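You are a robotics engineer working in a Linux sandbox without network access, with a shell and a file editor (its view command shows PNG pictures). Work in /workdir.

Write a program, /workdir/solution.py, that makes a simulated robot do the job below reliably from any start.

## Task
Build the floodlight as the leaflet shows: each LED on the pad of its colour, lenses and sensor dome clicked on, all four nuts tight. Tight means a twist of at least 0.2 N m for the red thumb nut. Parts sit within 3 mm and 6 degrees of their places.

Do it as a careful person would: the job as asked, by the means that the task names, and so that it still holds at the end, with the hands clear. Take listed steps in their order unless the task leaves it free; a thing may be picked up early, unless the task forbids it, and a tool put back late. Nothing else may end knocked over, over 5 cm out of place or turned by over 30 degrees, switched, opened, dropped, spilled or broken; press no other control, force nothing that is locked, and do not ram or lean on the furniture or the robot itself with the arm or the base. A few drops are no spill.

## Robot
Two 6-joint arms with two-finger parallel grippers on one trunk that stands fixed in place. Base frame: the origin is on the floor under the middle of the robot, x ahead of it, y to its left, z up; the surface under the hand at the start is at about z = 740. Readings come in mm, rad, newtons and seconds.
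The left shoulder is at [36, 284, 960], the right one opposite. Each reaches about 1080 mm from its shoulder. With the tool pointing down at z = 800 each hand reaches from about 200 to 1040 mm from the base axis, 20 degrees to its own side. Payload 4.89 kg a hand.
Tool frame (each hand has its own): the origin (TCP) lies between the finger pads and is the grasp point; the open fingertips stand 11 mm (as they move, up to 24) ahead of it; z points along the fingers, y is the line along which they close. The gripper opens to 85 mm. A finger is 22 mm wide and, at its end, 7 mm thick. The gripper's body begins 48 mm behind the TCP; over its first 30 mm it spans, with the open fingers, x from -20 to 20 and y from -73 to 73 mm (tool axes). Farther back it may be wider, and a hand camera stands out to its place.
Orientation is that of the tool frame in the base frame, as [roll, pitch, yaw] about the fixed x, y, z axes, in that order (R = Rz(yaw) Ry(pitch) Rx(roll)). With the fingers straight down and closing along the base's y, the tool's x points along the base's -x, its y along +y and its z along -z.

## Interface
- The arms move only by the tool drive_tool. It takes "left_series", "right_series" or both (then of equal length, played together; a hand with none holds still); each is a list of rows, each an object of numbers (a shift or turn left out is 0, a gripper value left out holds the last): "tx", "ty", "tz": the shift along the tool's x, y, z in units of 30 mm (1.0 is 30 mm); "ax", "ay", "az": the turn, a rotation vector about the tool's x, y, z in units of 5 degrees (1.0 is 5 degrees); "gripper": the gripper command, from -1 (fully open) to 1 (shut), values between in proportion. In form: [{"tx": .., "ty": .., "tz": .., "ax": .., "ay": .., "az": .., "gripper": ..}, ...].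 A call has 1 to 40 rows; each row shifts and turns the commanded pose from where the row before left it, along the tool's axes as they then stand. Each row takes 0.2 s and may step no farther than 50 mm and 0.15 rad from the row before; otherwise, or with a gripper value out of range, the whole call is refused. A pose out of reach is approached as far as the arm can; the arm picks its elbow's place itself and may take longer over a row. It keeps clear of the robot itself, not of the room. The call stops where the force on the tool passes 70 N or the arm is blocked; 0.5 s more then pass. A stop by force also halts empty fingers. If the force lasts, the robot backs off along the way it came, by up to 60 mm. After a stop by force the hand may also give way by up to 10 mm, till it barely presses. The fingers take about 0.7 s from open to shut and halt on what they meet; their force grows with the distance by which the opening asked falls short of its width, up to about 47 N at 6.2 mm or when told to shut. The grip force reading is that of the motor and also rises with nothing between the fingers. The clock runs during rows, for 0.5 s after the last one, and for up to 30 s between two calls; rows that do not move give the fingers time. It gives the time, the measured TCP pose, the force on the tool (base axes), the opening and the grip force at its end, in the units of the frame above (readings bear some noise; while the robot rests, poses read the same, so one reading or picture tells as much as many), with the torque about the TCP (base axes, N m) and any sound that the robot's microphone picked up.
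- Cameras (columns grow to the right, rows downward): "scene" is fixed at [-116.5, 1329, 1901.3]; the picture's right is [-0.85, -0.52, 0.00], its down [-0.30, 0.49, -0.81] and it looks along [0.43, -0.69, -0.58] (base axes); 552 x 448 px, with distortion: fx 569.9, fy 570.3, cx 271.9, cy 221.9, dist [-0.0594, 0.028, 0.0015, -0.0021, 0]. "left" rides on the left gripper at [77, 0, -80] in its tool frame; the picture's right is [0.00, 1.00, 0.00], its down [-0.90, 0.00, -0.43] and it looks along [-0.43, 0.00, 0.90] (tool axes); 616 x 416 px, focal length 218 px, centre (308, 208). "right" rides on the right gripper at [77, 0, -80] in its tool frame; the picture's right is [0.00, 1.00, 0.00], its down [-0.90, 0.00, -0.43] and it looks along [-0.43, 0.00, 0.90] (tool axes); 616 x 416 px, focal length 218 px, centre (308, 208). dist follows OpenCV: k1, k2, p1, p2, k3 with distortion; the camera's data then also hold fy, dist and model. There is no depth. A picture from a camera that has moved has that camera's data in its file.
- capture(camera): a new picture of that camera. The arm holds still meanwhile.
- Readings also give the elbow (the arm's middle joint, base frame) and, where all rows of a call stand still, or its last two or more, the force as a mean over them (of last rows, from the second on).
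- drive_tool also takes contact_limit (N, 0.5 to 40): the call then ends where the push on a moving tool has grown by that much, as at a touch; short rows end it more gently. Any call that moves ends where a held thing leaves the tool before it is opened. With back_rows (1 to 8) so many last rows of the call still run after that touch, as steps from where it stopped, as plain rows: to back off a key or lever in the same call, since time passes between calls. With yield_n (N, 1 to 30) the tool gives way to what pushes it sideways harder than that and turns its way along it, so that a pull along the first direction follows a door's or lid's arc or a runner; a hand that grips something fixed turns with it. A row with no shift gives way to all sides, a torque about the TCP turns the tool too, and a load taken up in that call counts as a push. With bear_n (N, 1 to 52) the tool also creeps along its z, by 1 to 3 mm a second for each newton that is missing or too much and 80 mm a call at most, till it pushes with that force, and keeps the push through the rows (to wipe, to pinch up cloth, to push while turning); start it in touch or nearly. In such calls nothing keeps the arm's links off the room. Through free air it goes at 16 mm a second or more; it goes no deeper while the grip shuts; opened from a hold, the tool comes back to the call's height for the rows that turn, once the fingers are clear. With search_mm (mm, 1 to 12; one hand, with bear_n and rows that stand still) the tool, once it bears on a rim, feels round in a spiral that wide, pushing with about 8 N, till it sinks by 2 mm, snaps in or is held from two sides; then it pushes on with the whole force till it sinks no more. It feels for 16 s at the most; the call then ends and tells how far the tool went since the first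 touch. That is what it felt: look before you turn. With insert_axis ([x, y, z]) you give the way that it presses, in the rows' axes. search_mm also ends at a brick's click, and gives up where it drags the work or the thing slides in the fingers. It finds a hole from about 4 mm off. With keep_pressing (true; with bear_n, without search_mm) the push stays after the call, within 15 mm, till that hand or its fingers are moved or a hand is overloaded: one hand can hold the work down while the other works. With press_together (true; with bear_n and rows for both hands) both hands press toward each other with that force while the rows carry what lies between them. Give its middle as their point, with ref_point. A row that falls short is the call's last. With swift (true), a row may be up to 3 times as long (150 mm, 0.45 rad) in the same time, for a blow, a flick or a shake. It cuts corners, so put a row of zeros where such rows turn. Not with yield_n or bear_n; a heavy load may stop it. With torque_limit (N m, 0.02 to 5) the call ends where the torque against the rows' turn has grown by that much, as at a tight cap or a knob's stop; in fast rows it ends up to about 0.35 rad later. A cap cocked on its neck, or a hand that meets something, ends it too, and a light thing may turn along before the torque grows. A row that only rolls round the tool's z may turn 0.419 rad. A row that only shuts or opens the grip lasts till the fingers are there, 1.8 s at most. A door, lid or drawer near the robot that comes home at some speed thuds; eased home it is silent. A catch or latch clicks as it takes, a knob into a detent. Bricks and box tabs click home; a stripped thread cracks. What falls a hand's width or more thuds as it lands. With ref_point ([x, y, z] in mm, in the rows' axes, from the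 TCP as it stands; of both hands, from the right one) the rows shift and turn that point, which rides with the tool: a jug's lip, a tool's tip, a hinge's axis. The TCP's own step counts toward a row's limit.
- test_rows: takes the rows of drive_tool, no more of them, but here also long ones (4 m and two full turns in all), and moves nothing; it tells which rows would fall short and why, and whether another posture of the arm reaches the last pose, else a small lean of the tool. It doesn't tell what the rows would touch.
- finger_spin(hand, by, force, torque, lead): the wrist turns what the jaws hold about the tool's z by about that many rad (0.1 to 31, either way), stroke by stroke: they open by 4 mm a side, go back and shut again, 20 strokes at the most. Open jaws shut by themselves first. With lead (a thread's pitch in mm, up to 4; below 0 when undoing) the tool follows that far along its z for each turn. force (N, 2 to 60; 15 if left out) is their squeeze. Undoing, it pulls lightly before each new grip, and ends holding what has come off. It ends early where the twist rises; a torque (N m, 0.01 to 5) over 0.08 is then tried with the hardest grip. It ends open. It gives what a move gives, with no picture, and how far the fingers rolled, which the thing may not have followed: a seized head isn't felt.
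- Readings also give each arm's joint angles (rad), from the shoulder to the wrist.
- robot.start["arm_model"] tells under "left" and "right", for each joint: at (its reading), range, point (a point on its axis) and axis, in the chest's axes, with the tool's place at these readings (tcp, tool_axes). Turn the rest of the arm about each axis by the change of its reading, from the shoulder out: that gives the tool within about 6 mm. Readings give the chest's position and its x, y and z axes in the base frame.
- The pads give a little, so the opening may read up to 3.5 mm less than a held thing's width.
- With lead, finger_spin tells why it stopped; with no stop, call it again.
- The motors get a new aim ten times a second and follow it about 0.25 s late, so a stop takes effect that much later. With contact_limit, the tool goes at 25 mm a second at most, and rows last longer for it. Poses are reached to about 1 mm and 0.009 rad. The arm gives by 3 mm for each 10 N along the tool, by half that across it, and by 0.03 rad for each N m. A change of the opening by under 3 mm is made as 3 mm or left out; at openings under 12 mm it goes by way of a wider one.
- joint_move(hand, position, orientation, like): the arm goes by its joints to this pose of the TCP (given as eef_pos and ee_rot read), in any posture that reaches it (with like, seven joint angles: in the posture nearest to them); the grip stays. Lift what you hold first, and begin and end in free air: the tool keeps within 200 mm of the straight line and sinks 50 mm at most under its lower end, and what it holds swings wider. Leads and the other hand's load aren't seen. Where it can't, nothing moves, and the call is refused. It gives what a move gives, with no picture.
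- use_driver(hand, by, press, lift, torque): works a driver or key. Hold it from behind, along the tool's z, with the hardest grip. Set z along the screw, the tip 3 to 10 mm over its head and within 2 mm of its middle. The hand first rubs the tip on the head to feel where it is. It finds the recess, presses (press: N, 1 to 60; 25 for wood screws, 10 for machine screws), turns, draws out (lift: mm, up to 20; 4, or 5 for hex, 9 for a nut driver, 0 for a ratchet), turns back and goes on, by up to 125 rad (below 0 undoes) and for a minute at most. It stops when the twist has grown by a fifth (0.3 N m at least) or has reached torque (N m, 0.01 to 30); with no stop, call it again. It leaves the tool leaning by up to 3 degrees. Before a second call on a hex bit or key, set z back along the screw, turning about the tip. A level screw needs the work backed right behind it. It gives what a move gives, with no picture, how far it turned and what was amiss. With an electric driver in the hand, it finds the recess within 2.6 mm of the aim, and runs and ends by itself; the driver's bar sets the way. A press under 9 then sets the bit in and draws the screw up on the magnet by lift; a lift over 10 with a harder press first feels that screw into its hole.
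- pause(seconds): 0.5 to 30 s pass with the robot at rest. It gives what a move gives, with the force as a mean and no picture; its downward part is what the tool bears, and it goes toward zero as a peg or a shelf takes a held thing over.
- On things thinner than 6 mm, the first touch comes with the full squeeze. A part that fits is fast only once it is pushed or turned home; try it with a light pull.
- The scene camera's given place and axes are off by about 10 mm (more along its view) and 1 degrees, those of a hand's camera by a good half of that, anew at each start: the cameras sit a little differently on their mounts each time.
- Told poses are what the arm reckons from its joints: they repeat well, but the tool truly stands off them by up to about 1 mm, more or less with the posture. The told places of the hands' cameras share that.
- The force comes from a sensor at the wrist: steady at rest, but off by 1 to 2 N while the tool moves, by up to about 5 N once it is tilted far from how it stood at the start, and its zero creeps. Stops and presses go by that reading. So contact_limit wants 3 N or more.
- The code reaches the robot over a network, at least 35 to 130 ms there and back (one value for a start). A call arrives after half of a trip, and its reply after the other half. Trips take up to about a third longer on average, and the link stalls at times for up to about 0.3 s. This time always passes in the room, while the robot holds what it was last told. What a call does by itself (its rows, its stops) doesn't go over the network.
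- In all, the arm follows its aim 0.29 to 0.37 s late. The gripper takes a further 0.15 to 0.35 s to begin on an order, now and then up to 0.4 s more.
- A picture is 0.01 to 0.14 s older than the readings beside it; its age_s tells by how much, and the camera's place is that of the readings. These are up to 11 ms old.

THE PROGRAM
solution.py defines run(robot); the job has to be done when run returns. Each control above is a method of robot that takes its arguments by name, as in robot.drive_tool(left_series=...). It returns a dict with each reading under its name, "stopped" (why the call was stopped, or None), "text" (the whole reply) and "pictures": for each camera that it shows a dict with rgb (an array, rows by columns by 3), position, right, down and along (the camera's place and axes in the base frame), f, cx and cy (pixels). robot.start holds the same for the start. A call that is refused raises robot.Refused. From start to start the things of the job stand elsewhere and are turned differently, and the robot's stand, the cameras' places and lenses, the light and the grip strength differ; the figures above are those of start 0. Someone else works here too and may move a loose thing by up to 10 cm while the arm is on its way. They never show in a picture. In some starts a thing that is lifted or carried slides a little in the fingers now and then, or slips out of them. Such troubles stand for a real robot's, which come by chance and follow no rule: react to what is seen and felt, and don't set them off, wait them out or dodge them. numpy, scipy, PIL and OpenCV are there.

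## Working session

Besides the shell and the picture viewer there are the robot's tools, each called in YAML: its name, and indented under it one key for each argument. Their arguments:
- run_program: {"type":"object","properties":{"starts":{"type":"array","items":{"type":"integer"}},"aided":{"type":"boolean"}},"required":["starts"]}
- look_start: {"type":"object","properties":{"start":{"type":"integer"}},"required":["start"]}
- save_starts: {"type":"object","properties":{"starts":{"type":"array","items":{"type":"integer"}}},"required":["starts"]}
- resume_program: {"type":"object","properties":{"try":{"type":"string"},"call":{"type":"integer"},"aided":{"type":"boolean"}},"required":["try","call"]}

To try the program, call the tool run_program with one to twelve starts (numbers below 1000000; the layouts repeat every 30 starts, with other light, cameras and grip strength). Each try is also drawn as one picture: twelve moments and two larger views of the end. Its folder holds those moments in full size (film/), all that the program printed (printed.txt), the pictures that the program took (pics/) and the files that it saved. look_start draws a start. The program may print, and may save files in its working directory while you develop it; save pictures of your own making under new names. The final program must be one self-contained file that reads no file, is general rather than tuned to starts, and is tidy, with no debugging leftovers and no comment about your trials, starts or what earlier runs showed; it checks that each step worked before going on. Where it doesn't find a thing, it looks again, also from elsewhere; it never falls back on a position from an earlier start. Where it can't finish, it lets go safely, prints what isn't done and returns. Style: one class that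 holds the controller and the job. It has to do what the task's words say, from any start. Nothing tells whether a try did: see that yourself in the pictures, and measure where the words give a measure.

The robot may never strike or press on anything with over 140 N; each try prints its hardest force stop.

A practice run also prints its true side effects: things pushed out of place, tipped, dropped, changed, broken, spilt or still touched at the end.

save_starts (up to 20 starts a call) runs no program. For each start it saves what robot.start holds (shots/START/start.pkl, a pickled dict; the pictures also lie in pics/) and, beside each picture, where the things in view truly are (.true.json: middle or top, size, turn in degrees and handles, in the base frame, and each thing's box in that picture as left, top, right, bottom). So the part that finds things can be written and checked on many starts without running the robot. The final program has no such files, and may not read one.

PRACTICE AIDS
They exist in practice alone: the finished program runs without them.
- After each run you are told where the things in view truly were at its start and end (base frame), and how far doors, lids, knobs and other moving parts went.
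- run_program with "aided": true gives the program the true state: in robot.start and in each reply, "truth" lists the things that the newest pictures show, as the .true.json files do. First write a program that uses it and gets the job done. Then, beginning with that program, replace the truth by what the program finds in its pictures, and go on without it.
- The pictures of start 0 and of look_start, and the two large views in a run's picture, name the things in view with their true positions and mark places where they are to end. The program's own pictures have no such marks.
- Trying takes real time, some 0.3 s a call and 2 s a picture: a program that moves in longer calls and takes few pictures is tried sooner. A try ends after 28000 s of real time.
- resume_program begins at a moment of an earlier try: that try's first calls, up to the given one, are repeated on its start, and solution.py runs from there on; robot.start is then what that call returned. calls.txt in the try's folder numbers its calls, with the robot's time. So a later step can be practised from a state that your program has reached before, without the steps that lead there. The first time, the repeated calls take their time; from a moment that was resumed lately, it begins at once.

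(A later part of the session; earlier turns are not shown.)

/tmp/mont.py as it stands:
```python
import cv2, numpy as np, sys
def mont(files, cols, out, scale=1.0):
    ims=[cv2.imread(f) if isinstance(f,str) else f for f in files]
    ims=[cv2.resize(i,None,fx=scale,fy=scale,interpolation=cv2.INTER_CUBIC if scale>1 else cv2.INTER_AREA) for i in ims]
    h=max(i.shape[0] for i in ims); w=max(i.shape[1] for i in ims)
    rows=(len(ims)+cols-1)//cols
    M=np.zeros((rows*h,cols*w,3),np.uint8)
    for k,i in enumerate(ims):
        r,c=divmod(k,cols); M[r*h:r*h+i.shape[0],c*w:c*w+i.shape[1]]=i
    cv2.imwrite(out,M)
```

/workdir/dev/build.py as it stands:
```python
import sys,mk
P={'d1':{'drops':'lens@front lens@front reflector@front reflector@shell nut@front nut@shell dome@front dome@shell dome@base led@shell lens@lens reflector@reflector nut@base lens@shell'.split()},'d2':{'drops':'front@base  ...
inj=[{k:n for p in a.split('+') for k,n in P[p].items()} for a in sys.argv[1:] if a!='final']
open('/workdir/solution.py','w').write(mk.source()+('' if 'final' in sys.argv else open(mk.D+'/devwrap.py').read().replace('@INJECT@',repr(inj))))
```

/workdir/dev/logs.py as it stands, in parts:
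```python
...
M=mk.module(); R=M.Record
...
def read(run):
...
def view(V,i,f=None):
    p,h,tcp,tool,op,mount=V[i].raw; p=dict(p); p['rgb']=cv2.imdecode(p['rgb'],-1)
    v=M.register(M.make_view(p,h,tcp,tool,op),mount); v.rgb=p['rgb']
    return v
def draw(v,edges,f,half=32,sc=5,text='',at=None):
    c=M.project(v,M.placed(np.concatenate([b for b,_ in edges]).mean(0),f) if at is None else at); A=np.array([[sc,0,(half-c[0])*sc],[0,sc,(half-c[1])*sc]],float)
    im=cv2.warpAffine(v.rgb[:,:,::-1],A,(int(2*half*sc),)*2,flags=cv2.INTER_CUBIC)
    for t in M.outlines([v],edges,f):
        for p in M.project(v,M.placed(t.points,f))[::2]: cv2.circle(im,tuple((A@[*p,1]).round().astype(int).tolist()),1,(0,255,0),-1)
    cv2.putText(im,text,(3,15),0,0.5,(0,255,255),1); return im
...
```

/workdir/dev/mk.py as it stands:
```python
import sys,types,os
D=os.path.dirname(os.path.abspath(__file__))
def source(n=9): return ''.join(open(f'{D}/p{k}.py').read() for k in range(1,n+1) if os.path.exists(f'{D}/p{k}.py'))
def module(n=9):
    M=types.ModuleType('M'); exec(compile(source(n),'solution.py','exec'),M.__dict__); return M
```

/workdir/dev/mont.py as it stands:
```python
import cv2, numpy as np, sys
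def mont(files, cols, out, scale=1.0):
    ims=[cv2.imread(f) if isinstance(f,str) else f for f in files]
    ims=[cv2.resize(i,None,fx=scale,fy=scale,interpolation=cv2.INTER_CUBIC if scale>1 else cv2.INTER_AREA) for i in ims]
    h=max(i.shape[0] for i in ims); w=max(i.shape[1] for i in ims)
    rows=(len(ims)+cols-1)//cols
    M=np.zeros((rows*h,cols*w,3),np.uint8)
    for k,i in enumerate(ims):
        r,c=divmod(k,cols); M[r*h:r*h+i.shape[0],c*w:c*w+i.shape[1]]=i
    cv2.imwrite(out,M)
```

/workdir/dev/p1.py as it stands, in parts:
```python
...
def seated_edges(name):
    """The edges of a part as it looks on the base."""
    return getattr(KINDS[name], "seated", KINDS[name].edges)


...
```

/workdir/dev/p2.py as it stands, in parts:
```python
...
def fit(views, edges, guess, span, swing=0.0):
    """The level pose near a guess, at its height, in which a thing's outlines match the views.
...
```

View /workdir/runs/026_start153/film.png

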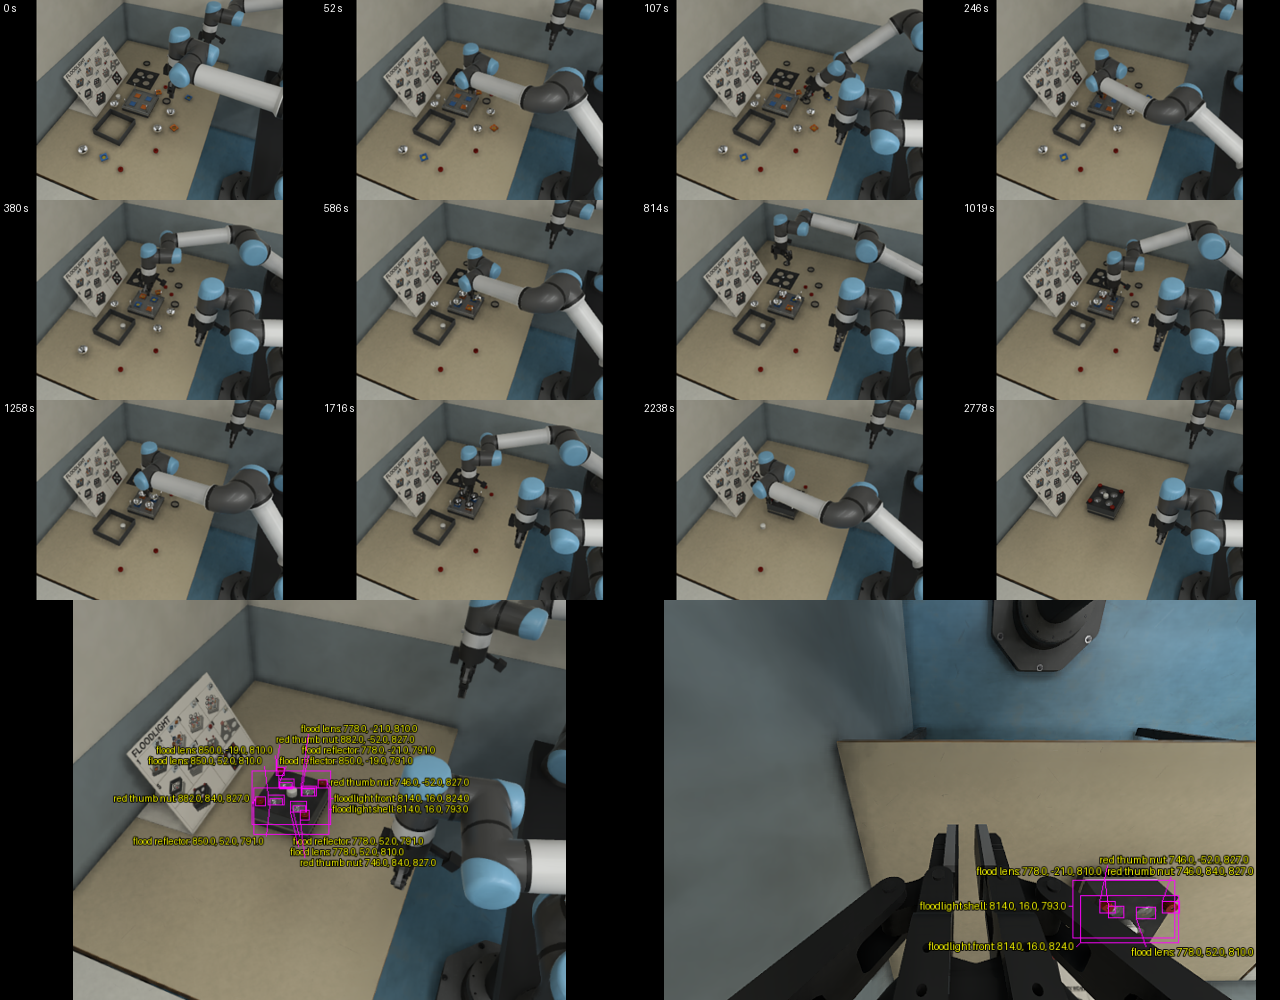

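```bash
cd /workdir/dev && python build.py && grep -n "^INJECT" ../solution.py
```

```text
1783:INJECT = []
```

run_program:
  starts: [200,201,202,203,204,205,206,207,208,209]
  aided: false

```text
start 200: the program ran to its end; ended at 2590 s after 998 calls; force stops 0; side effects: none; picture: runs/027_start200/film.png
truly, at the start (base frame, mm): warm flood led middle [597.0, -12.0, 746.0], turned -125.0 degrees; flood reflector middle [615.0, 191.0, 756.0], turned 111.0 degrees; cool flood led middle [493.0, 2.0, 746.0], turned -10.0 degrees; flood reflector middle [554.0, 356.0, 756.0], turned -163.0 degrees; warm flood led middle [638.0, -292.0, 746.0], turned 43.0 degrees; flood reflector middle [406.0, 152.0, 756.0], turned 147.0 degrees; cool flood led middle [468.0, -146.0, 746.0], turned -34.0 degrees; flood reflector middle [539.0, 104.0, 756.0], turned 116.0 degrees; floodlight shell middle [807.0, 245.0, 763.0], turned -77.0 degrees; floodlight front middle [845.0, -265.0, 748.0], turned -90.0 degrees; flood lens middle [596.0, -101.0, 745.0], turned 147.0 degrees; red thumb nut middle [748.0, 87.0, 747.0], turned 63.0 degrees; flood lens middle [655.0, -407.0, 745.0], turned 73.0 degrees; red thumb nut middle [652.0, 326.0, 747.0], turned 93.0 degrees; flood lens middle [689.0, -204.0, 745.0], turned 23.0 degrees; red thumb nut middle [930.0, -468.0, 747.0], turned -32.0 degrees
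truly, at the end (base frame, mm): flood reflector middle [786.0, 0.0, 791.0], turned 118.0 degrees; flood reflector middle [713.0, 1.0, 791.0], turned -142.0 degrees; flood reflector middle [714.0, -72.0, 791.0], turned 104.0 degrees; flood reflector middle [785.0, -72.0, 791.0], turned 79.0 degrees; floodlight shell middle [749.0, -36.0, 793.0], turned -90.0 degrees; floodlight front middle [750.0, -36.0, 824.0], turned -90.0 degrees; flood lens middle [785.0, -72.0, 810.0], turned 132.0 degrees; red thumb nut middle [682.0, -104.0, 827.0], turned 120.0 degrees; flood lens middle [713.0, 1.0, 810.0], turned 83.0 degrees; red thumb nut middle [818.0, 33.0, 827.0], turned 69.0 degrees; flood lens middle [786.0, 0.0, 810.0], turned 14.0 degrees; red thumb nut middle [682.0, 32.0, 827.0], turned -39.0 degrees; flood lens middle [714.0, -72.0, 810.0], turned -177.0 degrees; red thumb nut middle [818.0, -103.0, 827.0], turned -96.0 degrees; sensor dome middle [750.0, -36.0, 832.0], turned 105.0 degrees
The floodlight is built.
calls 998 sim 2590 s real 3738 s retries 2

start 201: the program ran to its end; ended at 1920 s after 690 calls; force stops 0; side effects: none; picture: runs/027_start201/film.png
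truly, at the start (base frame, mm): warm flood led middle [677.0, -125.0, 746.0], turned -145.0 degrees; flood reflector middle [533.0, 255.0, 756.0], turned 70.0 degrees; cool flood led middle [606.0, 352.0, 746.0], turned 176.0 degrees; flood reflector middle [600.0, 109.0, 756.0], turned -12.0 degrees; warm flood led middle [554.0, -102.0, 746.0], turned 18.0 degrees; flood reflector middle [849.0, 146.0, 756.0], turned 7.0 degrees; cool flood led middle [555.0, -264.0, 746.0], turned -46.0 degrees; flood reflector middle [816.0, 453.0, 756.0], turned 161.0 degrees; floodlight shell middle [824.0, 285.0, 763.0], turned -91.0 degrees; floodlight front middle [845.0, -215.0, 748.0], turned -90.0 degrees; flood lens middle [892.0, -81.0, 745.0], turned 156.0 degrees; red thumb nut middle [474.0, 160.0, 747.0], turned 120.0 degrees; flood lens middle [654.0, -409.0, 745.0], turned -5.0 degrees; red thumb nut middle [662.0, 242.0, 747.0], turned 1.0 degrees; flood lens middle [789.0, -368.0, 745.0], turned 70.0 degrees; red thumb nut middle [680.0, -302.0, 747.0], turned 45.0 degrees
truly, at the end (base frame, mm): warm flood led middle [786.0, -20.0, 776.0], turned 180.0 degrees; flood reflector middle [714.0, -19.0, 791.0], turned 71.0 degrees; cool flood led middle [786.0, 52.0, 776.0], turned 180.0 degrees; flood reflector middle [786.0, -20.0, 791.0], turned 3.0 degrees; warm flood led middle [714.0, 52.0, 776.0], turned 0.0 degrees; flood reflector middle [786.0, 52.0, 791.0], turned -31.0 degrees; cool flood led middle [714.0, -20.0, 776.0], turned -90.0 degrees; flood reflector middle [714.0, 52.0, 791.0], turned 146.0 degrees; floodlight shell middle [750.0, 16.0, 793.0], turned -90.0 degrees; floodlight front middle [750.0, 16.0, 824.0], turned -90.0 degrees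; flood lens middle [786.0, 52.0, 810.0], turned 142.0 degrees; red thumb nut middle [818.0, 84.0, 827.0], turned 125.0 degrees; flood lens middle [714.0, 52.0, 810.0], turned 11.0 degrees; red thumb nut middle [818.0, -52.0, 827.0], turned -164.0 degrees; flood lens middle [714.0, -19.0, 810.0], turned 78.0 degrees; red thumb nut middle [682.0, 84.0, 827.0], turned 25.0 degrees
The floodlight is built.
calls 690 sim 1920 s real 3050 s retries 1

start 202: the program ran to its end; ended at 1850 s after 733 calls; force stops 0; side effects: none; picture: runs/027_start202/film.png
truly, at the start (base frame, mm): warm flood led middle [937.0, 46.0, 746.0], turned -131.0 degrees; flood reflector middle [578.0, 126.0, 756.0], turned -157.0 degrees; cool flood led middle [665.0, 53.0, 746.0], turned 56.0 degrees; flood reflector middle [693.0, 154.0, 756.0], turned 117.0 degrees; warm flood led middle [700.0, -276.0, 746.0], turned 61.0 degrees; flood reflector middle [676.0, 249.0, 756.0], turned -82.0 degrees; cool flood led middle [529.0, -302.0, 746.0], turned 24.0 degrees; flood reflector middle [771.0, 442.0, 756.0], turned 33.0 degrees; floodlight shell middle [860.0, 289.0, 763.0], turned -1.0 degrees; floodlight front middle [895.0, -215.0, 748.0], turned -90.0 degrees; flood lens middle [565.0, -91.0, 745.0], turned -135.0 degrees; red thumb nut middle [922.0, 141.0, 747.0], turned 91.0 degrees; flood lens middle [737.0, -199.0, 745.0], turned -165.0 degrees; red thumb nut middle [689.0, 377.0, 747.0], turned 139.0 degrees; flood lens middle [802.0, -445.0, 745.0], turned 140.0 degrees; red thumb nut middle [649.0, -96.0, 747.0], turned 122.0 degrees
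truly, at the end (base frame, mm): warm flood led middle [764.0, 52.0, 776.0], turned -90.0 degrees; flood reflector middle [836.0, 51.0, 791.0], turned 164.0 degrees; cool flood led middle [836.0, 51.0, 776.0], turned 90.0 degrees; flood reflector middle [836.0, -21.0, 791.0], turned 132.0 degrees; warm flood led middle [836.0, -21.0, 776.0], turned 90.0 degrees; flood reflector middle [763.0, -20.0, 791.0], turned -82.0 degrees; cool flood led middle [763.0, -20.0, 776.0], turned 0.0 degrees; flood reflector middle [763.0, 52.0, 791.0], turned 17.0 degrees; floodlight shell middle [799.0, 15.0, 793.0], turned -90.0 degrees; floodlight front middle [800.0, 15.0, 824.0], turned -90.0 degrees; flood lens middle [836.0, 51.0, 810.0], turned -158.0 degrees; red thumb nut middle [732.0, 83.0, 827.0], turned 73.0 degrees; flood lens middle [836.0, -21.0, 810.0], turned -172.0 degrees; red thumb nut middle [868.0, 83.0, 827.0], turned 115.0 degrees; flood lens middle [763.0, 52.0, 810.0], turned -137.0 degrees; red thumb nut middle [867.0, -53.0, 827.0], turned 91.0 degrees
The floodlight is built.
calls 733 sim 1850 s real 2864 s retries 1

start 203: the program ran to its end; ended at 1882 s after 743 calls; force stops 0; side effects: none; picture: runs/027_start203/film.png
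truly, at the start (base frame, mm): warm flood led middle [711.0, -138.0, 746.0], turned -23.0 degrees; flood reflector middle [757.0, 439.0, 756.0], turned 11.0 degrees; cool flood led middle [805.0, 159.0, 746.0], turned 116.0 degrees; flood reflector middle [708.0, 141.0, 756.0], turned 99.0 degrees; warm flood led middle [592.0, -165.0, 746.0], turned -177.0 degrees; flood reflector middle [769.0, 286.0, 756.0], turned 76.0 degrees; cool flood led middle [773.0, -167.0, 746.0], turned -110.0 degrees; flood reflector middle [1050.0, 345.0, 756.0], turned 150.0 degrees; floodlight shell middle [945.0, 195.0, 763.0], turned -90.0 degrees; floodlight front middle [922.0, -257.0, 748.0], turned -82.0 degrees; flood lens middle [1017.0, -471.0, 745.0], turned -18.0 degrees; red thumb nut middle [870.0, 320.0, 747.0], turned -111.0 degrees; flood lens middle [816.0, -405.0, 745.0], turned -78.0 degrees; red thumb nut middle [552.0, 207.0, 747.0], turned 50.0 degrees; flood lens middle [675.0, -35.0, 745.0], turned 33.0 degrees; red thumb nut middle [917.0, -414.0, 747.0], turned -96.0 degrees
truly, at the end (base frame, mm): warm flood led middle [768.0, 0.0, 776.0], turned 0.0 degrees; flood reflector middle [768.0, -72.0, 791.0], turned -4.0 degrees; cool flood led middle [768.0, -72.0, 776.0], turned 90.0 degrees; flood reflector middle [840.0, -72.0, 791.0], turned 69.0 degrees; warm flood led middle [840.0, -72.0, 776.0], turned 180.0 degrees; flood reflector middle [841.0, 0.0, 791.0], turned 75.0 degrees; flood reflector middle [768.0, 0.0, 791.0], turned 143.0 degrees; floodlight shell middle [804.0, -36.0, 793.0], turned -90.0 degrees; floodlight front middle [804.0, -36.0, 824.0], turned -90.0 degrees; flood lens middle [768.0, 0.0, 810.0], turned 4.0 degrees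; red thumb nut middle [736.0, -103.0, 827.0], turned -124.0 degrees; flood lens middle [768.0, -72.0, 810.0], turned -70.0 degrees; red thumb nut middle [872.0, 32.0, 827.0], turned 37.0 degrees; flood lens middle [840.0, -72.0, 810.0], turned 11.0 degrees; red thumb nut middle [736.0, 33.0, 827.0], turned -107.0 degrees; flood lens middle [841.0, 0.0, 810.0], turned 67.0 degrees
The floodlight is built.
calls 743 sim 1882 s real 2944 s retries 0

start 204: the program ran to its end; ended at 2219 s after 846 calls; force stops 0; side effects: none; picture: runs/027_start204/film.png
truly, at the start (base frame, mm): warm flood led middle [685.0, 194.0, 746.0], turned -86.0 degrees; flood reflector middle [691.0, 282.0, 756.0], turned -144.0 degrees; cool flood led middle [729.0, -139.0, 746.0], turned 167.0 degrees; flood reflector middle [770.0, 238.0, 756.0], turned 6.0 degrees; warm flood led middle [616.0, -205.0, 746.0], turned 71.0 degrees; flood reflector middle [895.0, 390.0, 756.0], turned 75.0 degrees; cool flood led middle [720.0, 49.0, 746.0], turned 155.0 degrees; flood reflector middle [602.0, 37.0, 756.0], turned -14.0 degrees; floodlight shell middle [918.0, 213.0, 763.0], turned -90.0 degrees; floodlight front middle [945.0, -215.0, 748.0], turned -90.0 degrees; flood lens middle [660.0, -97.0, 745.0], turned -157.0 degrees; red thumb nut middle [809.0, 349.0, 747.0], turned -176.0 degrees; flood lens middle [810.0, -211.0, 745.0], turned -107.0 degrees; red thumb nut middle [697.0, 124.0, 747.0], turned 98.0 degrees; flood lens middle [702.0, -386.0, 745.0], turned -174.0 degrees; red thumb nut middle [826.0, -334.0, 747.0], turned -80.0 degrees
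truly, at the end (base frame, mm): warm flood led middle [851.0, -21.0, 776.0], turned -90.0 degrees; flood reflector middle [780.0, -20.0, 791.0], turned -144.0 degrees; cool flood led middle [779.0, -20.0, 776.0], turned 90.0 degrees; flood reflector middle [851.0, 51.0, 791.0], turned 15.0 degrees; warm flood led middle [779.0, 52.0, 776.0], turned 90.0 degrees; flood reflector middle [780.0, 51.0, 791.0], turned 68.0 degrees; cool flood led middle [851.0, 52.0, 776.0], turned -180.0 degrees; flood reflector middle [850.0, -20.0, 791.0], turned -43.0 degrees; floodlight shell middle [815.0, 16.0, 793.0], turned -90.0 degrees; floodlight front middle [816.0, 15.0, 824.0], turned -90.0 degrees; flood lens middle [850.0, -20.0, 810.0], turned -125.0 degrees; red thumb nut middle [883.0, 84.0, 827.0], turned 170.0 degrees; flood lens middle [851.0, 51.0, 810.0], turned -82.0 degrees; red thumb nut middle [883.0, -52.0, 827.0], turned 104.0 degrees; flood lens middle [780.0, -20.0, 810.0], turned -166.0 degrees; red thumb nut middle [747.0, -53.0, 827.0], turned -99.0 degrees
The floodlight is built.
calls 846 sim 2219 s real 3319 s retries 2

start 205: the program ran to its end; ended at 1872 s after 736 calls; force stops 0; side effects: none; picture: runs/027_start205/film.png
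truly, at the start (base frame, mm): warm flood led middle [513.0, 20.0, 746.0], turned 108.0 degrees; flood reflector middle [718.0, 286.0, 756.0], turned -73.0 degrees; cool flood led middle [584.0, 128.0, 746.0], turned -3.0 degrees; flood reflector middle [646.0, 45.0, 756.0], turned 11.0 degrees; warm flood led middle [931.0, 3.0, 746.0], turned 95.0 degrees; flood reflector middle [638.0, 196.0, 756.0], turned 177.0 degrees; cool flood led middle [672.0, -136.0, 746.0], turned 0.0 degrees; flood reflector middle [855.0, 354.0, 756.0], turned -35.0 degrees; floodlight shell middle [880.0, 178.0, 763.0], turned -89.0 degrees; floodlight front middle [844.0, -262.0, 748.0], turned -134.0 degrees; flood lens middle [670.0, -280.0, 745.0], turned 167.0 degrees; red thumb nut middle [706.0, 418.0, 747.0], turned -150.0 degrees; flood lens middle [773.0, -432.0, 745.0], turned 66.0 degrees; red thumb nut middle [945.0, 56.0, 747.0], turned 7.0 degrees; flood lens middle [618.0, -58.0, 745.0], turned -111.0 degrees; red thumb nut middle [906.0, -496.0, 747.0], turned 17.0 degrees
truly, at the end (base frame, mm): flood reflector middle [764.0, -69.0, 791.0], turned -72.0 degrees; cool flood led middle [764.0, -70.0, 776.0], turned 0.0 degrees; flood reflector middle [835.0, -70.0, 791.0], turned -19.0 degrees; warm flood led middle [764.0, 2.0, 776.0], turned 90.0 degrees; flood reflector middle [836.0, 2.0, 791.0], turned -176.0 degrees; cool flood led middle [836.0, 2.0, 776.0], turned 0.0 degrees; flood reflector middle [764.0, 3.0, 791.0], turned -43.0 degrees; floodlight shell middle [800.0, -34.0, 793.0], turned -90.0 degrees; floodlight front middle [801.0, -34.0, 824.0], turned -90.0 degrees; flood lens middle [836.0, 2.0, 810.0], turned 168.0 degrees; red thumb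 nut middle [732.0, 34.0, 827.0], turned 174.0 degrees; flood lens middle [764.0, 3.0, 810.0], turned 81.0 degrees; red thumb nut middle [868.0, 34.0, 827.0], turned -37.0 degrees; flood lens middle [835.0, -70.0, 810.0], turned -135.0 degrees; red thumb nut middle [868.0, -102.0, 827.0], turned 78.0 degrees; flood lens middle [764.0, -69.0, 810.0], turned -172.0 degrees
The floodlight is built.
calls 736 sim 1872 s real 2939 s retries 0

start 206: the program ran to its end; ended at 2167 s after 839 calls; force stops 0; side effects: none; picture: runs/027_start206/film.png
truly, at the start (base frame, mm): warm flood led middle [808.0, -124.0, 746.0], turned 161.0 degrees; flood reflector middle [572.0, -8.0, 756.0], turned -98.0 degrees; cool flood led middle [547.0, 158.0, 746.0], turned 96.0 degrees; flood reflector middle [884.0, 509.0, 756.0], turned 122.0 degrees; warm flood led middle [702.0, 153.0, 746.0], turned 115.0 degrees; flood reflector middle [975.0, 420.0, 756.0], turned 148.0 degrees; cool flood led middle [656.0, -178.0, 746.0], turned -84.0 degrees; flood reflector middle [894.0, 415.0, 756.0], turned -106.0 degrees; floodlight shell middle [918.0, 242.0, 763.0], turned -105.0 degrees; floodlight front middle [945.0, -215.0, 748.0], turned -90.0 degrees; flood lens middle [611.0, -331.0, 745.0], turned 125.0 degrees; red thumb nut middle [737.0, 325.0, 747.0], turned -92.0 degrees; flood lens middle [689.0, -17.0, 745.0], turned 150.0 degrees; red thumb nut middle [677.0, 313.0, 747.0], turned -24.0 degrees; flood lens middle [772.0, -200.0, 745.0], turned 115.0 degrees; red thumb nut middle [817.0, -454.0, 747.0], turned -121.0 degrees
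truly, at the end (base frame, mm): flood reflector middle [850.0, -21.0, 791.0], turned -68.0 degrees; flood reflector middle [779.0, -21.0, 791.0], turned 102.0 degrees; warm flood led middle [778.0, 51.0, 776.0], turned 180.0 degrees; flood reflector middle [778.0, 51.0, 791.0], turned 142.0 degrees; cool flood led middle [778.0, -21.0, 776.0], turned -90.0 degrees; flood reflector middle [851.0, 51.0, 791.0], turned -113.0 degrees; floodlight shell middle [814.0, 15.0, 793.0], turned -90.0 degrees; floodlight front middle [815.0, 15.0, 824.0], turned -90.0 degrees; flood lens middle [778.0, 51.0, 810.0], turned 133.0 degrees; red thumb nut middle [882.0, 83.0, 827.0], turned -103.0 degrees; flood lens middle [850.0, -21.0, 810.0], turned 128.0 degrees; red thumb nut middle [746.0, -53.0, 827.0], turned -12.0 degrees; flood lens middle [851.0, 51.0, 810.0], turned 153.0 degrees; red thumb nut middle [746.0, 83.0, 827.0], turned -97.0 degrees; flood lens middle [779.0, -21.0, 810.0], turned -169.0 degrees; red thumb nut middle [882.0, -53.0, 827.0], turned 121.0 degrees
The floodlight is built.
calls 839 sim 2167 s real 3241 s retries 3

start 207: the program ran to its end; ended at 2145 s after 816 calls; force stops 0; side effects: none; picture: runs/027_start207/film.png
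truly, at the start (base frame, mm): warm flood led middle [783.0, 42.0, 746.0], turned -26.0 degrees; flood reflector middle [738.0, 377.0, 756.0], turned 70.0 degrees; cool flood led middle [393.0, 156.0, 746.0], turned 148.0 degrees; flood reflector middle [540.0, 112.0, 756.0], turned -39.0 degrees; warm flood led middle [589.0, 259.0, 746.0], turned 88.0 degrees; flood reflector middle [471.0, 345.0, 756.0], turned 14.0 degrees; cool flood led middle [510.0, -255.0, 746.0], turned -140.0 degrees; flood reflector middle [442.0, 263.0, 756.0], turned -90.0 degrees; floodlight shell middle [745.0, 195.0, 763.0], turned -90.0 degrees; floodlight front middle [745.0, -265.0, 748.0], turned -90.0 degrees; flood lens middle [627.0, -515.0, 745.0], turned -128.0 degrees; red thumb nut middle [906.0, 253.0, 747.0], turned -104.0 degrees; flood lens middle [386.0, -114.0, 745.0], turned 105.0 degrees; red thumb nut middle [871.0, 314.0, 747.0], turned 155.0 degrees; flood lens middle [466.0, -360.0, 745.0], turned 118.0 degrees; red thumb nut middle [673.0, -413.0, 747.0], turned 65.0 degrees
truly, at the end (base frame, mm): warm flood led middle [685.0, -71.0, 776.0], turned 0.0 degrees; flood reflector middle [613.0, -70.0, 791.0], turned 66.0 degrees; cool flood led middle [614.0, -70.0, 776.0], turned 90.0 degrees; flood reflector middle [685.0, -70.0, 791.0], turned -23.0 degrees; warm flood led middle [613.0, 2.0, 776.0], turned 90.0 degrees; flood reflector middle [613.0, 2.0, 791.0], turned 12.0 degrees; cool flood led middle [686.0, 1.0, 776.0], turned 180.0 degrees; flood reflector middle [686.0, 1.0, 791.0], turned -91.0 degrees; floodlight shell middle [649.0, -35.0, 793.0], turned -90.0 degrees; floodlight front middle [650.0, -34.0, 824.0], turned -90.0 degrees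; flood lens middle [613.0, 2.0, 810.0], turned -53.0 degrees; red thumb nut middle [582.0, 33.0, 827.0], turned -78.0 degrees; flood lens middle [686.0, 1.0, 810.0], turned 150.0 degrees; red thumb nut middle [581.0, -103.0, 827.0], turned 140.0 degrees; flood lens middle [613.0, -70.0, 810.0], turned 139.0 degrees; red thumb nut middle [718.0, 33.0, 827.0], turned 61.0 degrees
The floodlight is built.
calls 816 sim 2145 s real 3232 s retries 2

start 208: the program ran to its end; ended at 1880 s after 705 calls; force stops 0; side effects: none; picture: runs/027_start208/film.png
truly, at the start (base frame, mm): warm flood led middle [757.0, 174.0, 746.0], turned -27.0 degrees; flood reflector middle [607.0, 220.0, 756.0], turned -46.0 degrees; cool flood led middle [501.0, 203.0, 746.0], turned 153.0 degrees; flood reflector middle [860.0, 407.0, 756.0], turned 41.0 degrees; warm flood led middle [714.0, -203.0, 746.0], turned -109.0 degrees; flood reflector middle [569.0, 119.0, 756.0], turned 111.0 degrees; cool flood led middle [508.0, -179.0, 746.0], turned 97.0 degrees; flood reflector middle [717.0, 418.0, 756.0], turned -19.0 degrees; floodlight shell middle [895.0, 245.0, 763.0], turned -90.0 degrees; floodlight front middle [862.0, -195.0, 748.0], turned -162.0 degrees; flood lens middle [589.0, -174.0, 745.0], turned 146.0 degrees; red thumb nut middle [926.0, 399.0, 747.0], turned -175.0 degrees; flood lens middle [555.0, -82.0, 745.0], turned 120.0 degrees; red thumb nut middle [665.0, 41.0, 747.0], turned -143.0 degrees; flood lens middle [772.0, -387.0, 745.0], turned -24.0 degrees; red thumb nut middle [636.0, -102.0, 747.0], turned -62.0 degrees
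truly, at the end (base frame, mm): flood reflector middle [835.0, 48.0, 791.0], turned -39.0 degrees; flood reflector middle [764.0, -24.0, 791.0], turned 34.0 degrees; warm flood led middle [764.0, 49.0, 776.0], turned -90.0 degrees; flood reflector middle [836.0, -24.0, 791.0], turned 74.0 degrees; cool flood led middle [764.0, -23.0, 776.0], turned 90.0 degrees; flood reflector middle [764.0, 48.0, 791.0], turned -33.0 degrees; floodlight shell middle [800.0, 12.0, 793.0], turned -90.0 degrees; floodlight front middle [800.0, 12.0, 824.0], turned 180.0 degrees; flood lens middle [835.0, 48.0, 810.0], turned -176.0 degrees; red thumb nut middle [732.0, -55.0, 827.0], turned 154.0 degrees; flood lens middle [836.0, -24.0, 810.0], turned 98.0 degrees; red thumb nut middle [868.0, -55.0, 827.0], turned -178.0 degrees; flood lens middle [764.0, 48.0, 810.0], turned -12.0 degrees; red thumb nut middle [868.0, 81.0, 827.0], turned -40.0 degrees; flood lens middle [764.0, -24.0, 810.0], turned -34.0 degrees; red thumb nut middle [732.0, 81.0, 827.0], turned -98.0 degrees
The floodlight is built.
calls 705 sim 1880 s real 2948 s retries 1

start 209: the program ran to its end; ended at 1929 s after 687 calls; force stops 0; side effects: none; picture: runs/027_start209/film.png
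truly, at the start (base frame, mm): warm flood led middle [605.0, -25.0, 746.0], turned 40.0 degrees; flood reflector middle [719.0, 231.0, 756.0], turned -50.0 degrees; cool flood led middle [915.0, 380.0, 746.0], turned 52.0 degrees; flood reflector middle [581.0, 225.0, 756.0], turned 163.0 degrees; warm flood led middle [571.0, -117.0, 746.0], turned 109.0 degrees; flood reflector middle [678.0, 318.0, 756.0], turned -95.0 degrees; cool flood led middle [645.0, 82.0, 746.0], turned 87.0 degrees; flood reflector middle [487.0, 46.0, 756.0], turned 101.0 degrees; floodlight shell middle [880.0, 224.0, 763.0], turned -101.0 degrees; floodlight front middle [895.0, -215.0, 748.0], turned -90.0 degrees; flood lens middle [704.0, -120.0, 745.0], turned -79.0 degrees; red thumb nut middle [740.0, 323.0, 747.0], turned 34.0 degrees; flood lens middle [721.0, -299.0, 745.0], turned -77.0 degrees; red thumb nut middle [740.0, 384.0, 747.0], turned 60.0 degrees; flood lens middle [573.0, -402.0, 745.0], turned -133.0 degrees; red thumb nut middle [1027.0, -349.0, 747.0], turned -39.0 degrees
truly, at the end (base frame, mm): flood reflector middle [836.0, -22.0, 791.0], turned -43.0 degrees; cool flood led middle [764.0, -21.0, 776.0], turned 90.0 degrees; flood reflector middle [836.0, 50.0, 791.0], turned 170.0 degrees; flood reflector middle [763.0, 50.0, 791.0], turned -94.0 degrees; flood reflector middle [764.0, -22.0, 791.0], turned 64.0 degrees; floodlight shell middle [800.0, 15.0, 793.0], turned -90.0 degrees; floodlight front middle [801.0, 15.0, 824.0], turned -90.0 degrees; flood lens middle [836.0, -22.0, 810.0], turned -94.0 degrees; red thumb nut middle [868.0, 83.0, 827.0], turned 19.0 degrees; flood lens middle [836.0, 50.0, 810.0], turned -77.0 degrees; red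 thumb nut middle [732.0, -53.0, 827.0], turned 26.0 degrees; flood lens middle [763.0, 50.0, 810.0], turned -118.0 degrees; red thumb nut middle [732.0, 83.0, 827.0], turned -43.0 degrees; flood lens middle [764.0, -22.0, 810.0], turned 91.0 degrees; red thumb nut middle [868.0, -53.0, 827.0], turned -92.0 degrees; sensor dome middle [801.0, 15.0, 832.0], turned 15.0 degrees
The floodlight is built.
calls 687 sim 1929 s real 3072 s retries 1
```

```bash
cd /workdir/dev; for d in ../runs/027_*; do echo "$(basename $d) snaps $(grep -c ' snap' $d/trace.txt) torque $(grep -c 'twist at the wrist rose to the torque' $d/trace.txt) other: $(grep -oE ' (thud|crack|click|knock|clatter)[a-z]*' $d/trace.txt | sort | uniq -c | tr '\n' ' ') | $(grep '^PRINT Trying' $d/trace.txt | sed 's/PRINT Trying again: the//' | tr '\n' ' ')"; done; cat odd.py | head -30; python odd.py 027 | cut -c1-220 | head -40
```

```text
027_start200 snaps 5 torque 4 other:  |  lens part did not sit right.  lens part has slipped out of the fingers. 
027_start201 snaps 5 torque 4 other:  |  warm part is not where it was. 
027_start202 snaps 5 torque 4 other:  |  shell part is not where it was. 
027_start203 snaps 5 torque 4 other:  | 
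027_start204 snaps 5 torque 4 other:  |  warm part has slipped out of the fingers.  lens part has slipped out of the fingers. 
027_start205 snaps 5 torque 4 other:  | 
027_start206 snaps 5 torque 4 other:  |  nut part is not where it was.  nut part has slipped out of the fingers.  nut part has slipped out of the fingers. 
027_start207 snaps 5 torque 4 other:  |  reflector part has slipped out of the fingers.  lens part has slipped out of the fingers. 
027_start208 snaps 5 torque 4 other:  |  cool part is not where it was. 
027_start209 snaps 5 torque 4 other:  |  front part is not where it was. 
"""only the unusual events of runs"""
import sys,re,glob,numpy as np,ast
for d in sorted(x for a in sys.argv[1:] for x in glob.glob(f'/workdir/runs/{a}*')):
    L=open(d+'/trace.txt').read().split('\n'); out=[]; inj=sum('INJECT' in l for l in L); sl=sum(l.startswith('!') and 'slipped' in l for l in L)
    for l in L:
        if l.startswith('!') and 'slipped' not in l and 'missing {}' not in l: out.append(re.sub(r'the | part| fingers','',l[2:])[:48])
        elif l.startswith('> push_aside') or l.startswith('> make_room'): out.append(l[2:12])
        elif 'again' in l and '->' in l and not l.startswith('PRINT'):
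            m=re.match(r"\s+again (\d+) (\w+) near (\[.*?\]) -> \((\[.*?\]), 'tilt (\d+)', '(\w+)', (-?\d+)\) TRUE (\[.*\])",l)
            if not m: continue
            near,p,T=(ast.literal_eval(m[k]) for k in (3,4,8)); sc=int(m[7])
            ok=any(np.hypot(*np.subtract(t[0],p)[:2])<4 and abs(t[1]-int(m[5]))<12 for t in T)
            if sc>=8 and (T and not ok or sc<=17): out.append(f'{m[1]}:{m[2][:4]} t{m[5]} z{p[2]-740:.0f} s{sc}'+('' if ok or not T else ' WRONG'))
    o=[]
    for x in out:
        if o and o[-1][0]==x: o[-1][1]+=1
        else: o.append([x,1])
    print(d[-12:],f'inj {inj} real {sl-inj}:','; '.join(x+(f' x{n}' if n>1 else '') for x,n in o)[:900])
027_start200 inj 0 real 1: make_room ; push_aside; 91:refl t44 z50 s15; 108:refl t44 z50 s12; 113:refl t45 z50 s9; 118:refl t43 z51 s13; 123:refl t43 z50 s12; 128:refl t44 z50 s12; 133:refl t43 z50 s11; 138:refl t43 z51 
027_start201 inj 0 real 0: pick warm is not where it was
027_start202 inj 0 real 0: pick shell is not where it was
027_start203 inj 0 real 0: 
027_start204 inj 0 real 2: 
027_start205 inj 0 real 0: 
027_start206 inj 0 real 2: pick nut is not where it was
027_start207 inj 0 real 2: 
027_start208 inj 0 real 0: pick cool is not where it was
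027_start209 inj 0 real 0: pick front is not where it was
```

```bash
cd /workdir/dev && T=../runs/027_start200/trace.txt; n=$(grep -n "make_room" $T | head -1 | cut -d: -f1); sed -n "$((n-62)),$((n+14))p" $T | grep -v "   view" | cut -c1-190; echo ...; tail -n +$((n+14)) $T | grep "^> pick\|^!\|^> set_in\|^< check" | head -16 | cut -c1-120
```

```text
   fit 80 n 10 at [757.8, -32.83, 740.36] d [8.13, 4.09] dyaw 4.87 sc 0.21
   fit 80 n 1 at [713.83, -72.68, 804.36] d [0.45, -0.05] dyaw -0.00 sc 0.90
  417 725s r drive_ 1  [713.2, -72.8, 899.5] F [0.5, -0.3, -1.5] w 38.0   
  418 727s r drive_ 6  [713.5, -72.5, 890.1] F [-0.5, 0.1, -0.5] w 38.0   
> feel right [713.83, -72.68, 838.3, -0.01, 0.0] 4
  419 730s r drive_ 10 {'contact_limit': 4} [713.6, -72.4, 842.3] F [0.3, 0.2, -0.2] w 38.0   
  420 732s r drive_ 6 {'contact_limit': 4} [713.9, -72.5, 837.9] F [0.4, 0.5, 0.0] w 38.0 stopped in row 6 (right hand): the force on the tool changed by as muc  
< feel -0.40 miss [0.07, 0.18, -0.0]
   fit 80 n 1 at [713.99, -72.71, 803.96] d [0.16, -0.03] dyaw 0.00 sc 0.90
  421 734s r drive_ 7  [713.3, -72.4, 890.9] F [0.2, 0.3, -1.4] w 38.0   
< check True
> bring ('lens', [-36.0, 36.0])
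> sight right ('lens', [-36.0, 36.0])
  422 736s r drive_ 1  [713.3, -72.4, 890.9] F [0.5, 0.5, -1.3] w 0.0   
  423 738s r drive_ 7  [714.3, -0.6, 900.9] F [0.4, -0.8, -0.7] w 0.0   
   fit 81 n 7 at [749.99, -36.69, 740.36] d [0.31, 0.23] dyaw 0.52 sc 0.43
   fit 81 n 4 at [712.33, -0.2, 740.35] d [-1.62, 0.52] dyaw 0.00 sc 0.19
> pick ('right', 'lens', [655.1, -406.86, 765.54, -0.26, 0.0], 64.0, 12.0, 0.0)
  425 740s r drive_ 1  [714.3, -0.6, 900.8] F [0.6, -0.5, -0.5] w 63.5   
  426 745s r drive_ 18  [654.4, -406.9, 814.8] F [0.7, 0.7, -0.9] w 63.5   
  427 746s r drive_ 5 {'contact_limit': 4} [654.7, -406.8, 791.9] F [0.6, 0.1, 0.3] w 63.5   
   fit 82 n 1 at [654.86, -407.1, 740.35] d [-0.24, -0.24] dyaw 0.00 sc 0.99
  429 748s r drive_ 6 {'contact_limit': 4} [655.4, -407.6, 765.9] F [0.2, -0.2, -0.4] w 63.5   
  430 750s r drive_ 1  [655.4, -407.6, 766.0] F [0.3, -0.3, 0.2] w 50.0   
< load [-0.65, 0.0, -25.65] 0.0
> set_in right ('lens', [713.95, -0.73, 804.36])
  432 756s r drive_ 22  [714.4, -0.6, 843.0] F [-0.1, 0.0, -0.3] w 50.0   
   drift 83 84 0.0
> feel right [714.6, -0.73, 830.01, 0.0, -0.0] 8.0
  434 757s r drive_ 1 {'contact_limit': 4} [714.9, -0.5, 839.9] F [1.6, -0.2, 3.1] w 50.0   
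  435 758s r drive_ 2  [715.0, -0.8, 839.8] F [2.1, -0.2, 5.1] w 50.0   
  436 759s r drive_ 2  [714.9, -0.5, 839.0] F [2.9, -0.5, 5.4] w 50.0   
  437 762s r drive_ 9 {'contact_limit': 4} [715.7, -0.9, 827.7] F [2.5, -1.1, 6.8] w 50.0   
< feel -2.31 miss [1.1, -0.17, 0.0]
  438 763s r drive_ 4 {'bear_n': 15} [715.1, -0.7, 821.8] F [2.4, -1.1, 9.2] w 50.0   
  439 764s r drive_ 1  [715.0, -0.7, 821.8] F [-0.1, -0.3, -0.2] w 58.3   
> check ('lens', [-36.0, 36.0])
  440 767s r drive_ 7  [714.0, -0.5, 885.4] F [0.4, -0.4, -1.3] w 58.3   
  441 768s r drive_ 1  [714.0, -0.5, 885.4] F [0.5, -0.4, -1.2] w 0.0   
  442 770s r drive_ 5  [714.1, -0.6, 900.8] F [1.1, 0.1, -1.7] w 0.0   
   fit 85 n 7 at [749.91, -36.67, 740.36] d [-0.08, 0.02] dyaw -0.02 sc 0.38
   fit 85 n 1 at [717.97, -0.55, 804.36] d [4.02, 0.18] dyaw -0.00 sc 0.23
< check False
> look_for lens [714.45, -0.7, 796.15]
  444 772s r drive_ 1  [714.1, -0.7, 900.8] F [1.0, 0.2, -1.4] w 85.1   
  445 777s r drive_ 20  [739.6, 53.9, 879.8] F [0.3, 0.6, -0.9] w 85.1   
  447 781s r drive_ 14  [672.7, 42.7, 880.4] F [0.7, -0.1, -0.8] w 85.1   
  449 784s r drive_ 14  [659.2, -24.0, 880.6] F [0.4, 0.0, -0.6] w 85.1   
  451 788s r drive_ 14  [715.9, -60.4, 880.4] F [-0.2, 0.2, -1.0] w 85.1   
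  453 792s r drive_ 14  [770.8, -21.3, 880.2] F [0.1, -0.2, -0.7] w 85.1   
   again 86 lens near [714.45, -0.7, 796.15] -> ([714.23, -0.49, 802.35], 'tilt 49', 'stray', 39) TRUE [] 7s
> shift_aside . .
> make_room ('lens', [714.23, -0.49, 802.35]) .
> push_aside ('lens', [714.23, -0.49, 802.35])
> look_for reflector [713.95, -0.73, 775.36]
  455 812s r drive_ 40  [738.5, 54.5, 899.4] F [0.3, -0.4, -0.5] w 85.1   
  456 813s r drive_ 1  [738.6, 54.5, 899.6] F [0.1, -0.4, -0.6] w 85.1   
  458 817s r drive_ 14  [672.8, 42.7, 899.6] F [0.3, 0.6, -1.0] w 85.1   
  460 820s r drive_ 14  [658.2, -24.1, 899.5] F [0.7, 0.0, -0.2] w 85.1   
  462 824s r drive_ 14  [715.7, -61.0, 898.7] F [-0.3, 0.3, -0.9] w 85.1   
  464 828s r drive_ 14  [770.8, -21.3, 899.4] F [0.1, -1.1, -0.9] w 85.1   
   again 91 reflector near [713.95, -0.73, 775.36] -> ([680.37, 4.3, 789.63], 'tilt 44', 'stray', 15) TRUE [] 8s
...
> pick ('left', 'lens', [728.6, 1.21, 814.87, 0.13, -0.45], 64.0, 15.6, 0.85)
> pick ('right', 'reflector', [676.6, -6.2, 814.59, 1.18, 0.15], 64.0, 23.9, -0.77)
< check True
> pick ('left', 'reflector', [560.41, 75.51, 783.54, -0.39, 0.0], 64.0, 12.0, 0.0)
> set_in left ('reflector', [712.18, 0.28, 775.36])
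< check True
> pick ('right', 'lens', [560.35, -60.37, 765.54, 0.39, 0.0], 64.0, 12.0, 0.0)
> set_in right ('lens', [712.65, 0.18, 804.36])
! set_in the lens part has slipped out of the fingers
< check True
> pick ('left', 'lens', [569.53, -55.82, 765.54, -0.52, 0.0], 64.0, 12.0, 0.0)
> set_in left ('lens', [712.35, 0.14, 804.36])
< check True
> pick ('left', 'shell', [789.07, 324.38, 792.37, 0.23, 0.0], 17.0, 11.9, 0.0)
> set_in left ('shell', [749.02, -36.5, 770.36])
< check True
```

```bash
cd /workdir/dev && T=../runs/027_start200/trace.txt; grep -n "^> set_in\|^> check" $T | sed -n 9,24p | cut -c1-100; n=$(grep -n "check ('reflector', \[-36.0, 36.0" $T | head -1 | cut -d: -f1); sed -n "$((n-10)),$((n+22))p" $T | cut -c1-170; cat logs.py | head -30
```

```text
306:> set_in right ('reflector', [785.38, -71.81, 775.36])
316:> check ('reflector', [36.0, -36.0])
351:> set_in left ('reflector', [786.25, 0.32, 775.36])
364:> check ('reflector', [36.0, 36.0])
399:> set_in right ('reflector', [714.74, -71.63, 775.36])
412:> check ('reflector', [-36.0, -36.0])
446:> set_in left ('reflector', [712.72, 0.44, 775.36])
461:> check ('reflector', [-36.0, 36.0])
497:> set_in right ('lens', [785.43, -72.47, 804.36])
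516:> check ('lens', [36.0, -36.0])
549:> set_in right ('lens', [786.8, 0.14, 804.36])
565:> check ('lens', [36.0, 36.0])
602:> set_in right ('lens', [713.26, -72.68, 804.36])
618:> check ('lens', [-36.0, -36.0])
651:> set_in right ('lens', [713.95, -0.73, 804.36])
663:> check ('lens', [-36.0, 36.0])
  301 542s l drive_ 1 {'contact_limit': 4} [713.2, 0.9, 830.0] F [0.4, -0.5, 0.7] w 48.4   
  302 543s l drive_ 2  [712.2, 0.8, 829.8] F [0.4, -0.4, -0.2] w 48.4   
  303 544s l drive_ 2  [712.3, 0.8, 830.3] F [0.5, -0.3, -0.2] w 48.4   
  304 546s l drive_ 11 {'contact_limit': 4} [712.2, 0.5, 822.8] F [0.6, -0.3, -0.4] w 48.4 stopped in row 8 (left hand): the force on the tool changed by as much  
< feel 4.79 miss [-0.19, 0.06, -0.0]
  305 548s l drive_ 4 {'bear_n': 10} [712.6, -0.0, 816.9] F [1.1, 0.3, 10.0] w 48.4   
  306 549s l drive_ 1  [712.4, 0.1, 816.9] F [0.8, -1.6, 4.5] w 48.4   
  307 550s l drive_ 1  [712.3, 0.2, 816.9] F [0.7, -1.5, 4.5] w 48.4   
  308 551s l drive_ 1  [712.4, 0.1, 817.0] F [-0.3, -0.5, 2.8] w 48.4   
  309 553s l drive_ 1  [712.1, 0.5, 815.8] F [0.3, -0.3, -0.1] w 57.6   
> check ('reflector', [-36.0, 36.0])
  310 555s l drive_ 9  [712.0, 0.9, 911.7] F [0.5, -0.1, -0.5] w 57.6   
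  311 557s l drive_ 1  [712.0, 1.0, 911.6] F [0.5, -0.2, -0.6] w 0.0   
  312 559s l drive_ 5  [712.9, -0.1, 911.6] F [-0.2, -0.4, -0.3] w 0.0   
   view 65 call 313
   fit 65 n 14 at [748.9, -36.59, 740.36] d [0.19, -0.27] dyaw -0.03 sc 0.48
   fit 65 n 4 at [712.57, 0.49, 775.36] d [-0.33, 1.07] dyaw -0.00 sc 0.77
  314 561s l drive_ 1  [712.9, -0.0, 911.6] F [0.0, -0.3, -0.4] w 38.0   
  315 563s l drive_ 7  [712.9, -0.0, 911.6] F [-0.2, -0.2, -0.4] w 38.0   
> feel left [712.57, 0.49, 830.3, 0.0, 0.0] 4
  316 567s l drive_ 16 {'contact_limit': 4} [712.7, 0.6, 834.7] F [0.3, -0.3, 0.0] w 38.0   
  317 569s l drive_ 6 {'contact_limit': 4} [712.8, 0.5, 830.2] F [0.5, -0.2, 1.0] w 38.0 stopped in row 6 (left hand): the force on the tool changed by as much  
< feel -0.10 miss [0.23, 0.01, 0.01]
   fit 65 n 4 at [712.63, 0.51, 775.26] d [0.07, 0.02] dyaw -0.00 sc 0.78
  318 571s l drive_ 9  [712.6, 0.6, 911.4] F [0.4, -0.2, -0.5] w 38.0   
< check True
> bring ('lens', [36.0, -36.0])
> sight right ('lens', [36.0, -36.0])
  319 576s l drive_ 18  [429.6, 359.5, 1050.6] F [0.9, -0.7, -0.2] w 38.0   
  320 577s r drive_ 1  [429.2, -358.3, 1050.2] F [0.0, 0.0, -1.3] w 0.0   
  321 582s r drive_ 18  [784.3, -71.0, 901.8] F [0.1, 0.1, -1.3] w 0.0   
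   view 66 call 322
   fit 66 n 16 at [749.7, -36.31, 740.36] d [0.81, 0.28] dyaw -0.23 sc 0.49
import pickle,glob,cv2,numpy as np,sys,types
import mk
from mont import mont
np.set_printoptions(suppress=True,linewidth=200,precision=2)
M=mk.module(); R=M.Record
A=[]
def read(run):
    L=[e for f in sorted(glob.glob(f'/workdir/runs/{run}/log*.pkl')) for e in pickle.load(open(f,'rb'))]; V={}; F=[]; A.clear()
    for e in L:
        if e[0]=='view':
            _,i,h,p,tcp,tool,op,mount,truth,call,cur=e
            V[i]=R(raw=(p,h,tcp,tool,op,mount),truth=truth,call=call,cur=cur,hand=h,tcp=tcp)
        elif e[0]=='again': A.append(R(idxs=e[1],name=e[2],near=e[3],loose=e[4],fitted=e[5],room=e[6],base=e[7],res=e[8]))
        else: F.append(R(idx=e[1],edges=e[2],guess=e[3],span=e[4],swing=e[5],res=e[6],cur=e[7]))
    return V,F
def view(V,i,f=None):
    p,h,tcp,tool,op,mount=V[i].raw; p=dict(p); p['rgb']=cv2.imdecode(p['rgb'],-1)
    v=M.register(M.make_view(p,h,tcp,tool,op),mount); v.rgb=p['rgb']
    return v
def draw(v,edges,f,half=32,sc=5,text='',at=None):
    c=M.project(v,M.placed(np.concatenate([b for b,_ in edges]).mean(0),f) if at is None else at); A=np.array([[sc,0,(half-c[0])*sc],[0,sc,(half-c[1])*sc]],float)
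    im=cv2.warpAffine(v.rgb[:,:,::-1],A,(int(2*half*sc),)*2,flags=cv2.INTER_CUBIC)
    for t in M.outlines([v],edges,f):
        for p in M.project(v,M.placed(t.points,f))[::2]: cv2.circle(im,tuple((A@[*p,1]).round().astype(int).tolist()),1,(0,255,0),-1)
    cv2.putText(im,text,(3,15),0,0.5,(0,255,255),1); return im
if __name__=='__main__':
    V,F=read(sys.argv[1]); ims=[]; half=int(sys.argv[2])
    for a in sys.argv[3:]:
        i=int(a.rstrip('c')); fs=[f for f in F if f.idx==i]; f=fs[0] if a.endswith('c') else fs[-1]
        ims.append(draw(view(V,i),f.edges,f.res,half,160/half if half<60 else 240/half,'%d %.2f'%(i,f.res.score)))
```

```bash
cd /workdir/dev && export OMP_NUM_THREADS=1 OPENBLAS_NUM_THREADS=1 && cat > t_200.py <<'E'
from logs import *
V,F=read('027_start200'); ims=[]
seat=R(place=np.array([712.6,0.5,775.3]),yaw=0.)
for i in (65,66,70,71,75,76,80,81):
    v=view(V,i); s=M.fit([v],M.seated_edges('reflector'),seat,3)
    ims.append(draw(v,M.RIM,seat,55,2.4,'%d call %d %.2f'%(i,V[i].call,s.score)))
cv2.imwrite('m.png',np.vstack([np.hstack(ims[:4]),np.hstack(ims[4:])]))
E
python t_200.py
```

```text
(no output)
```

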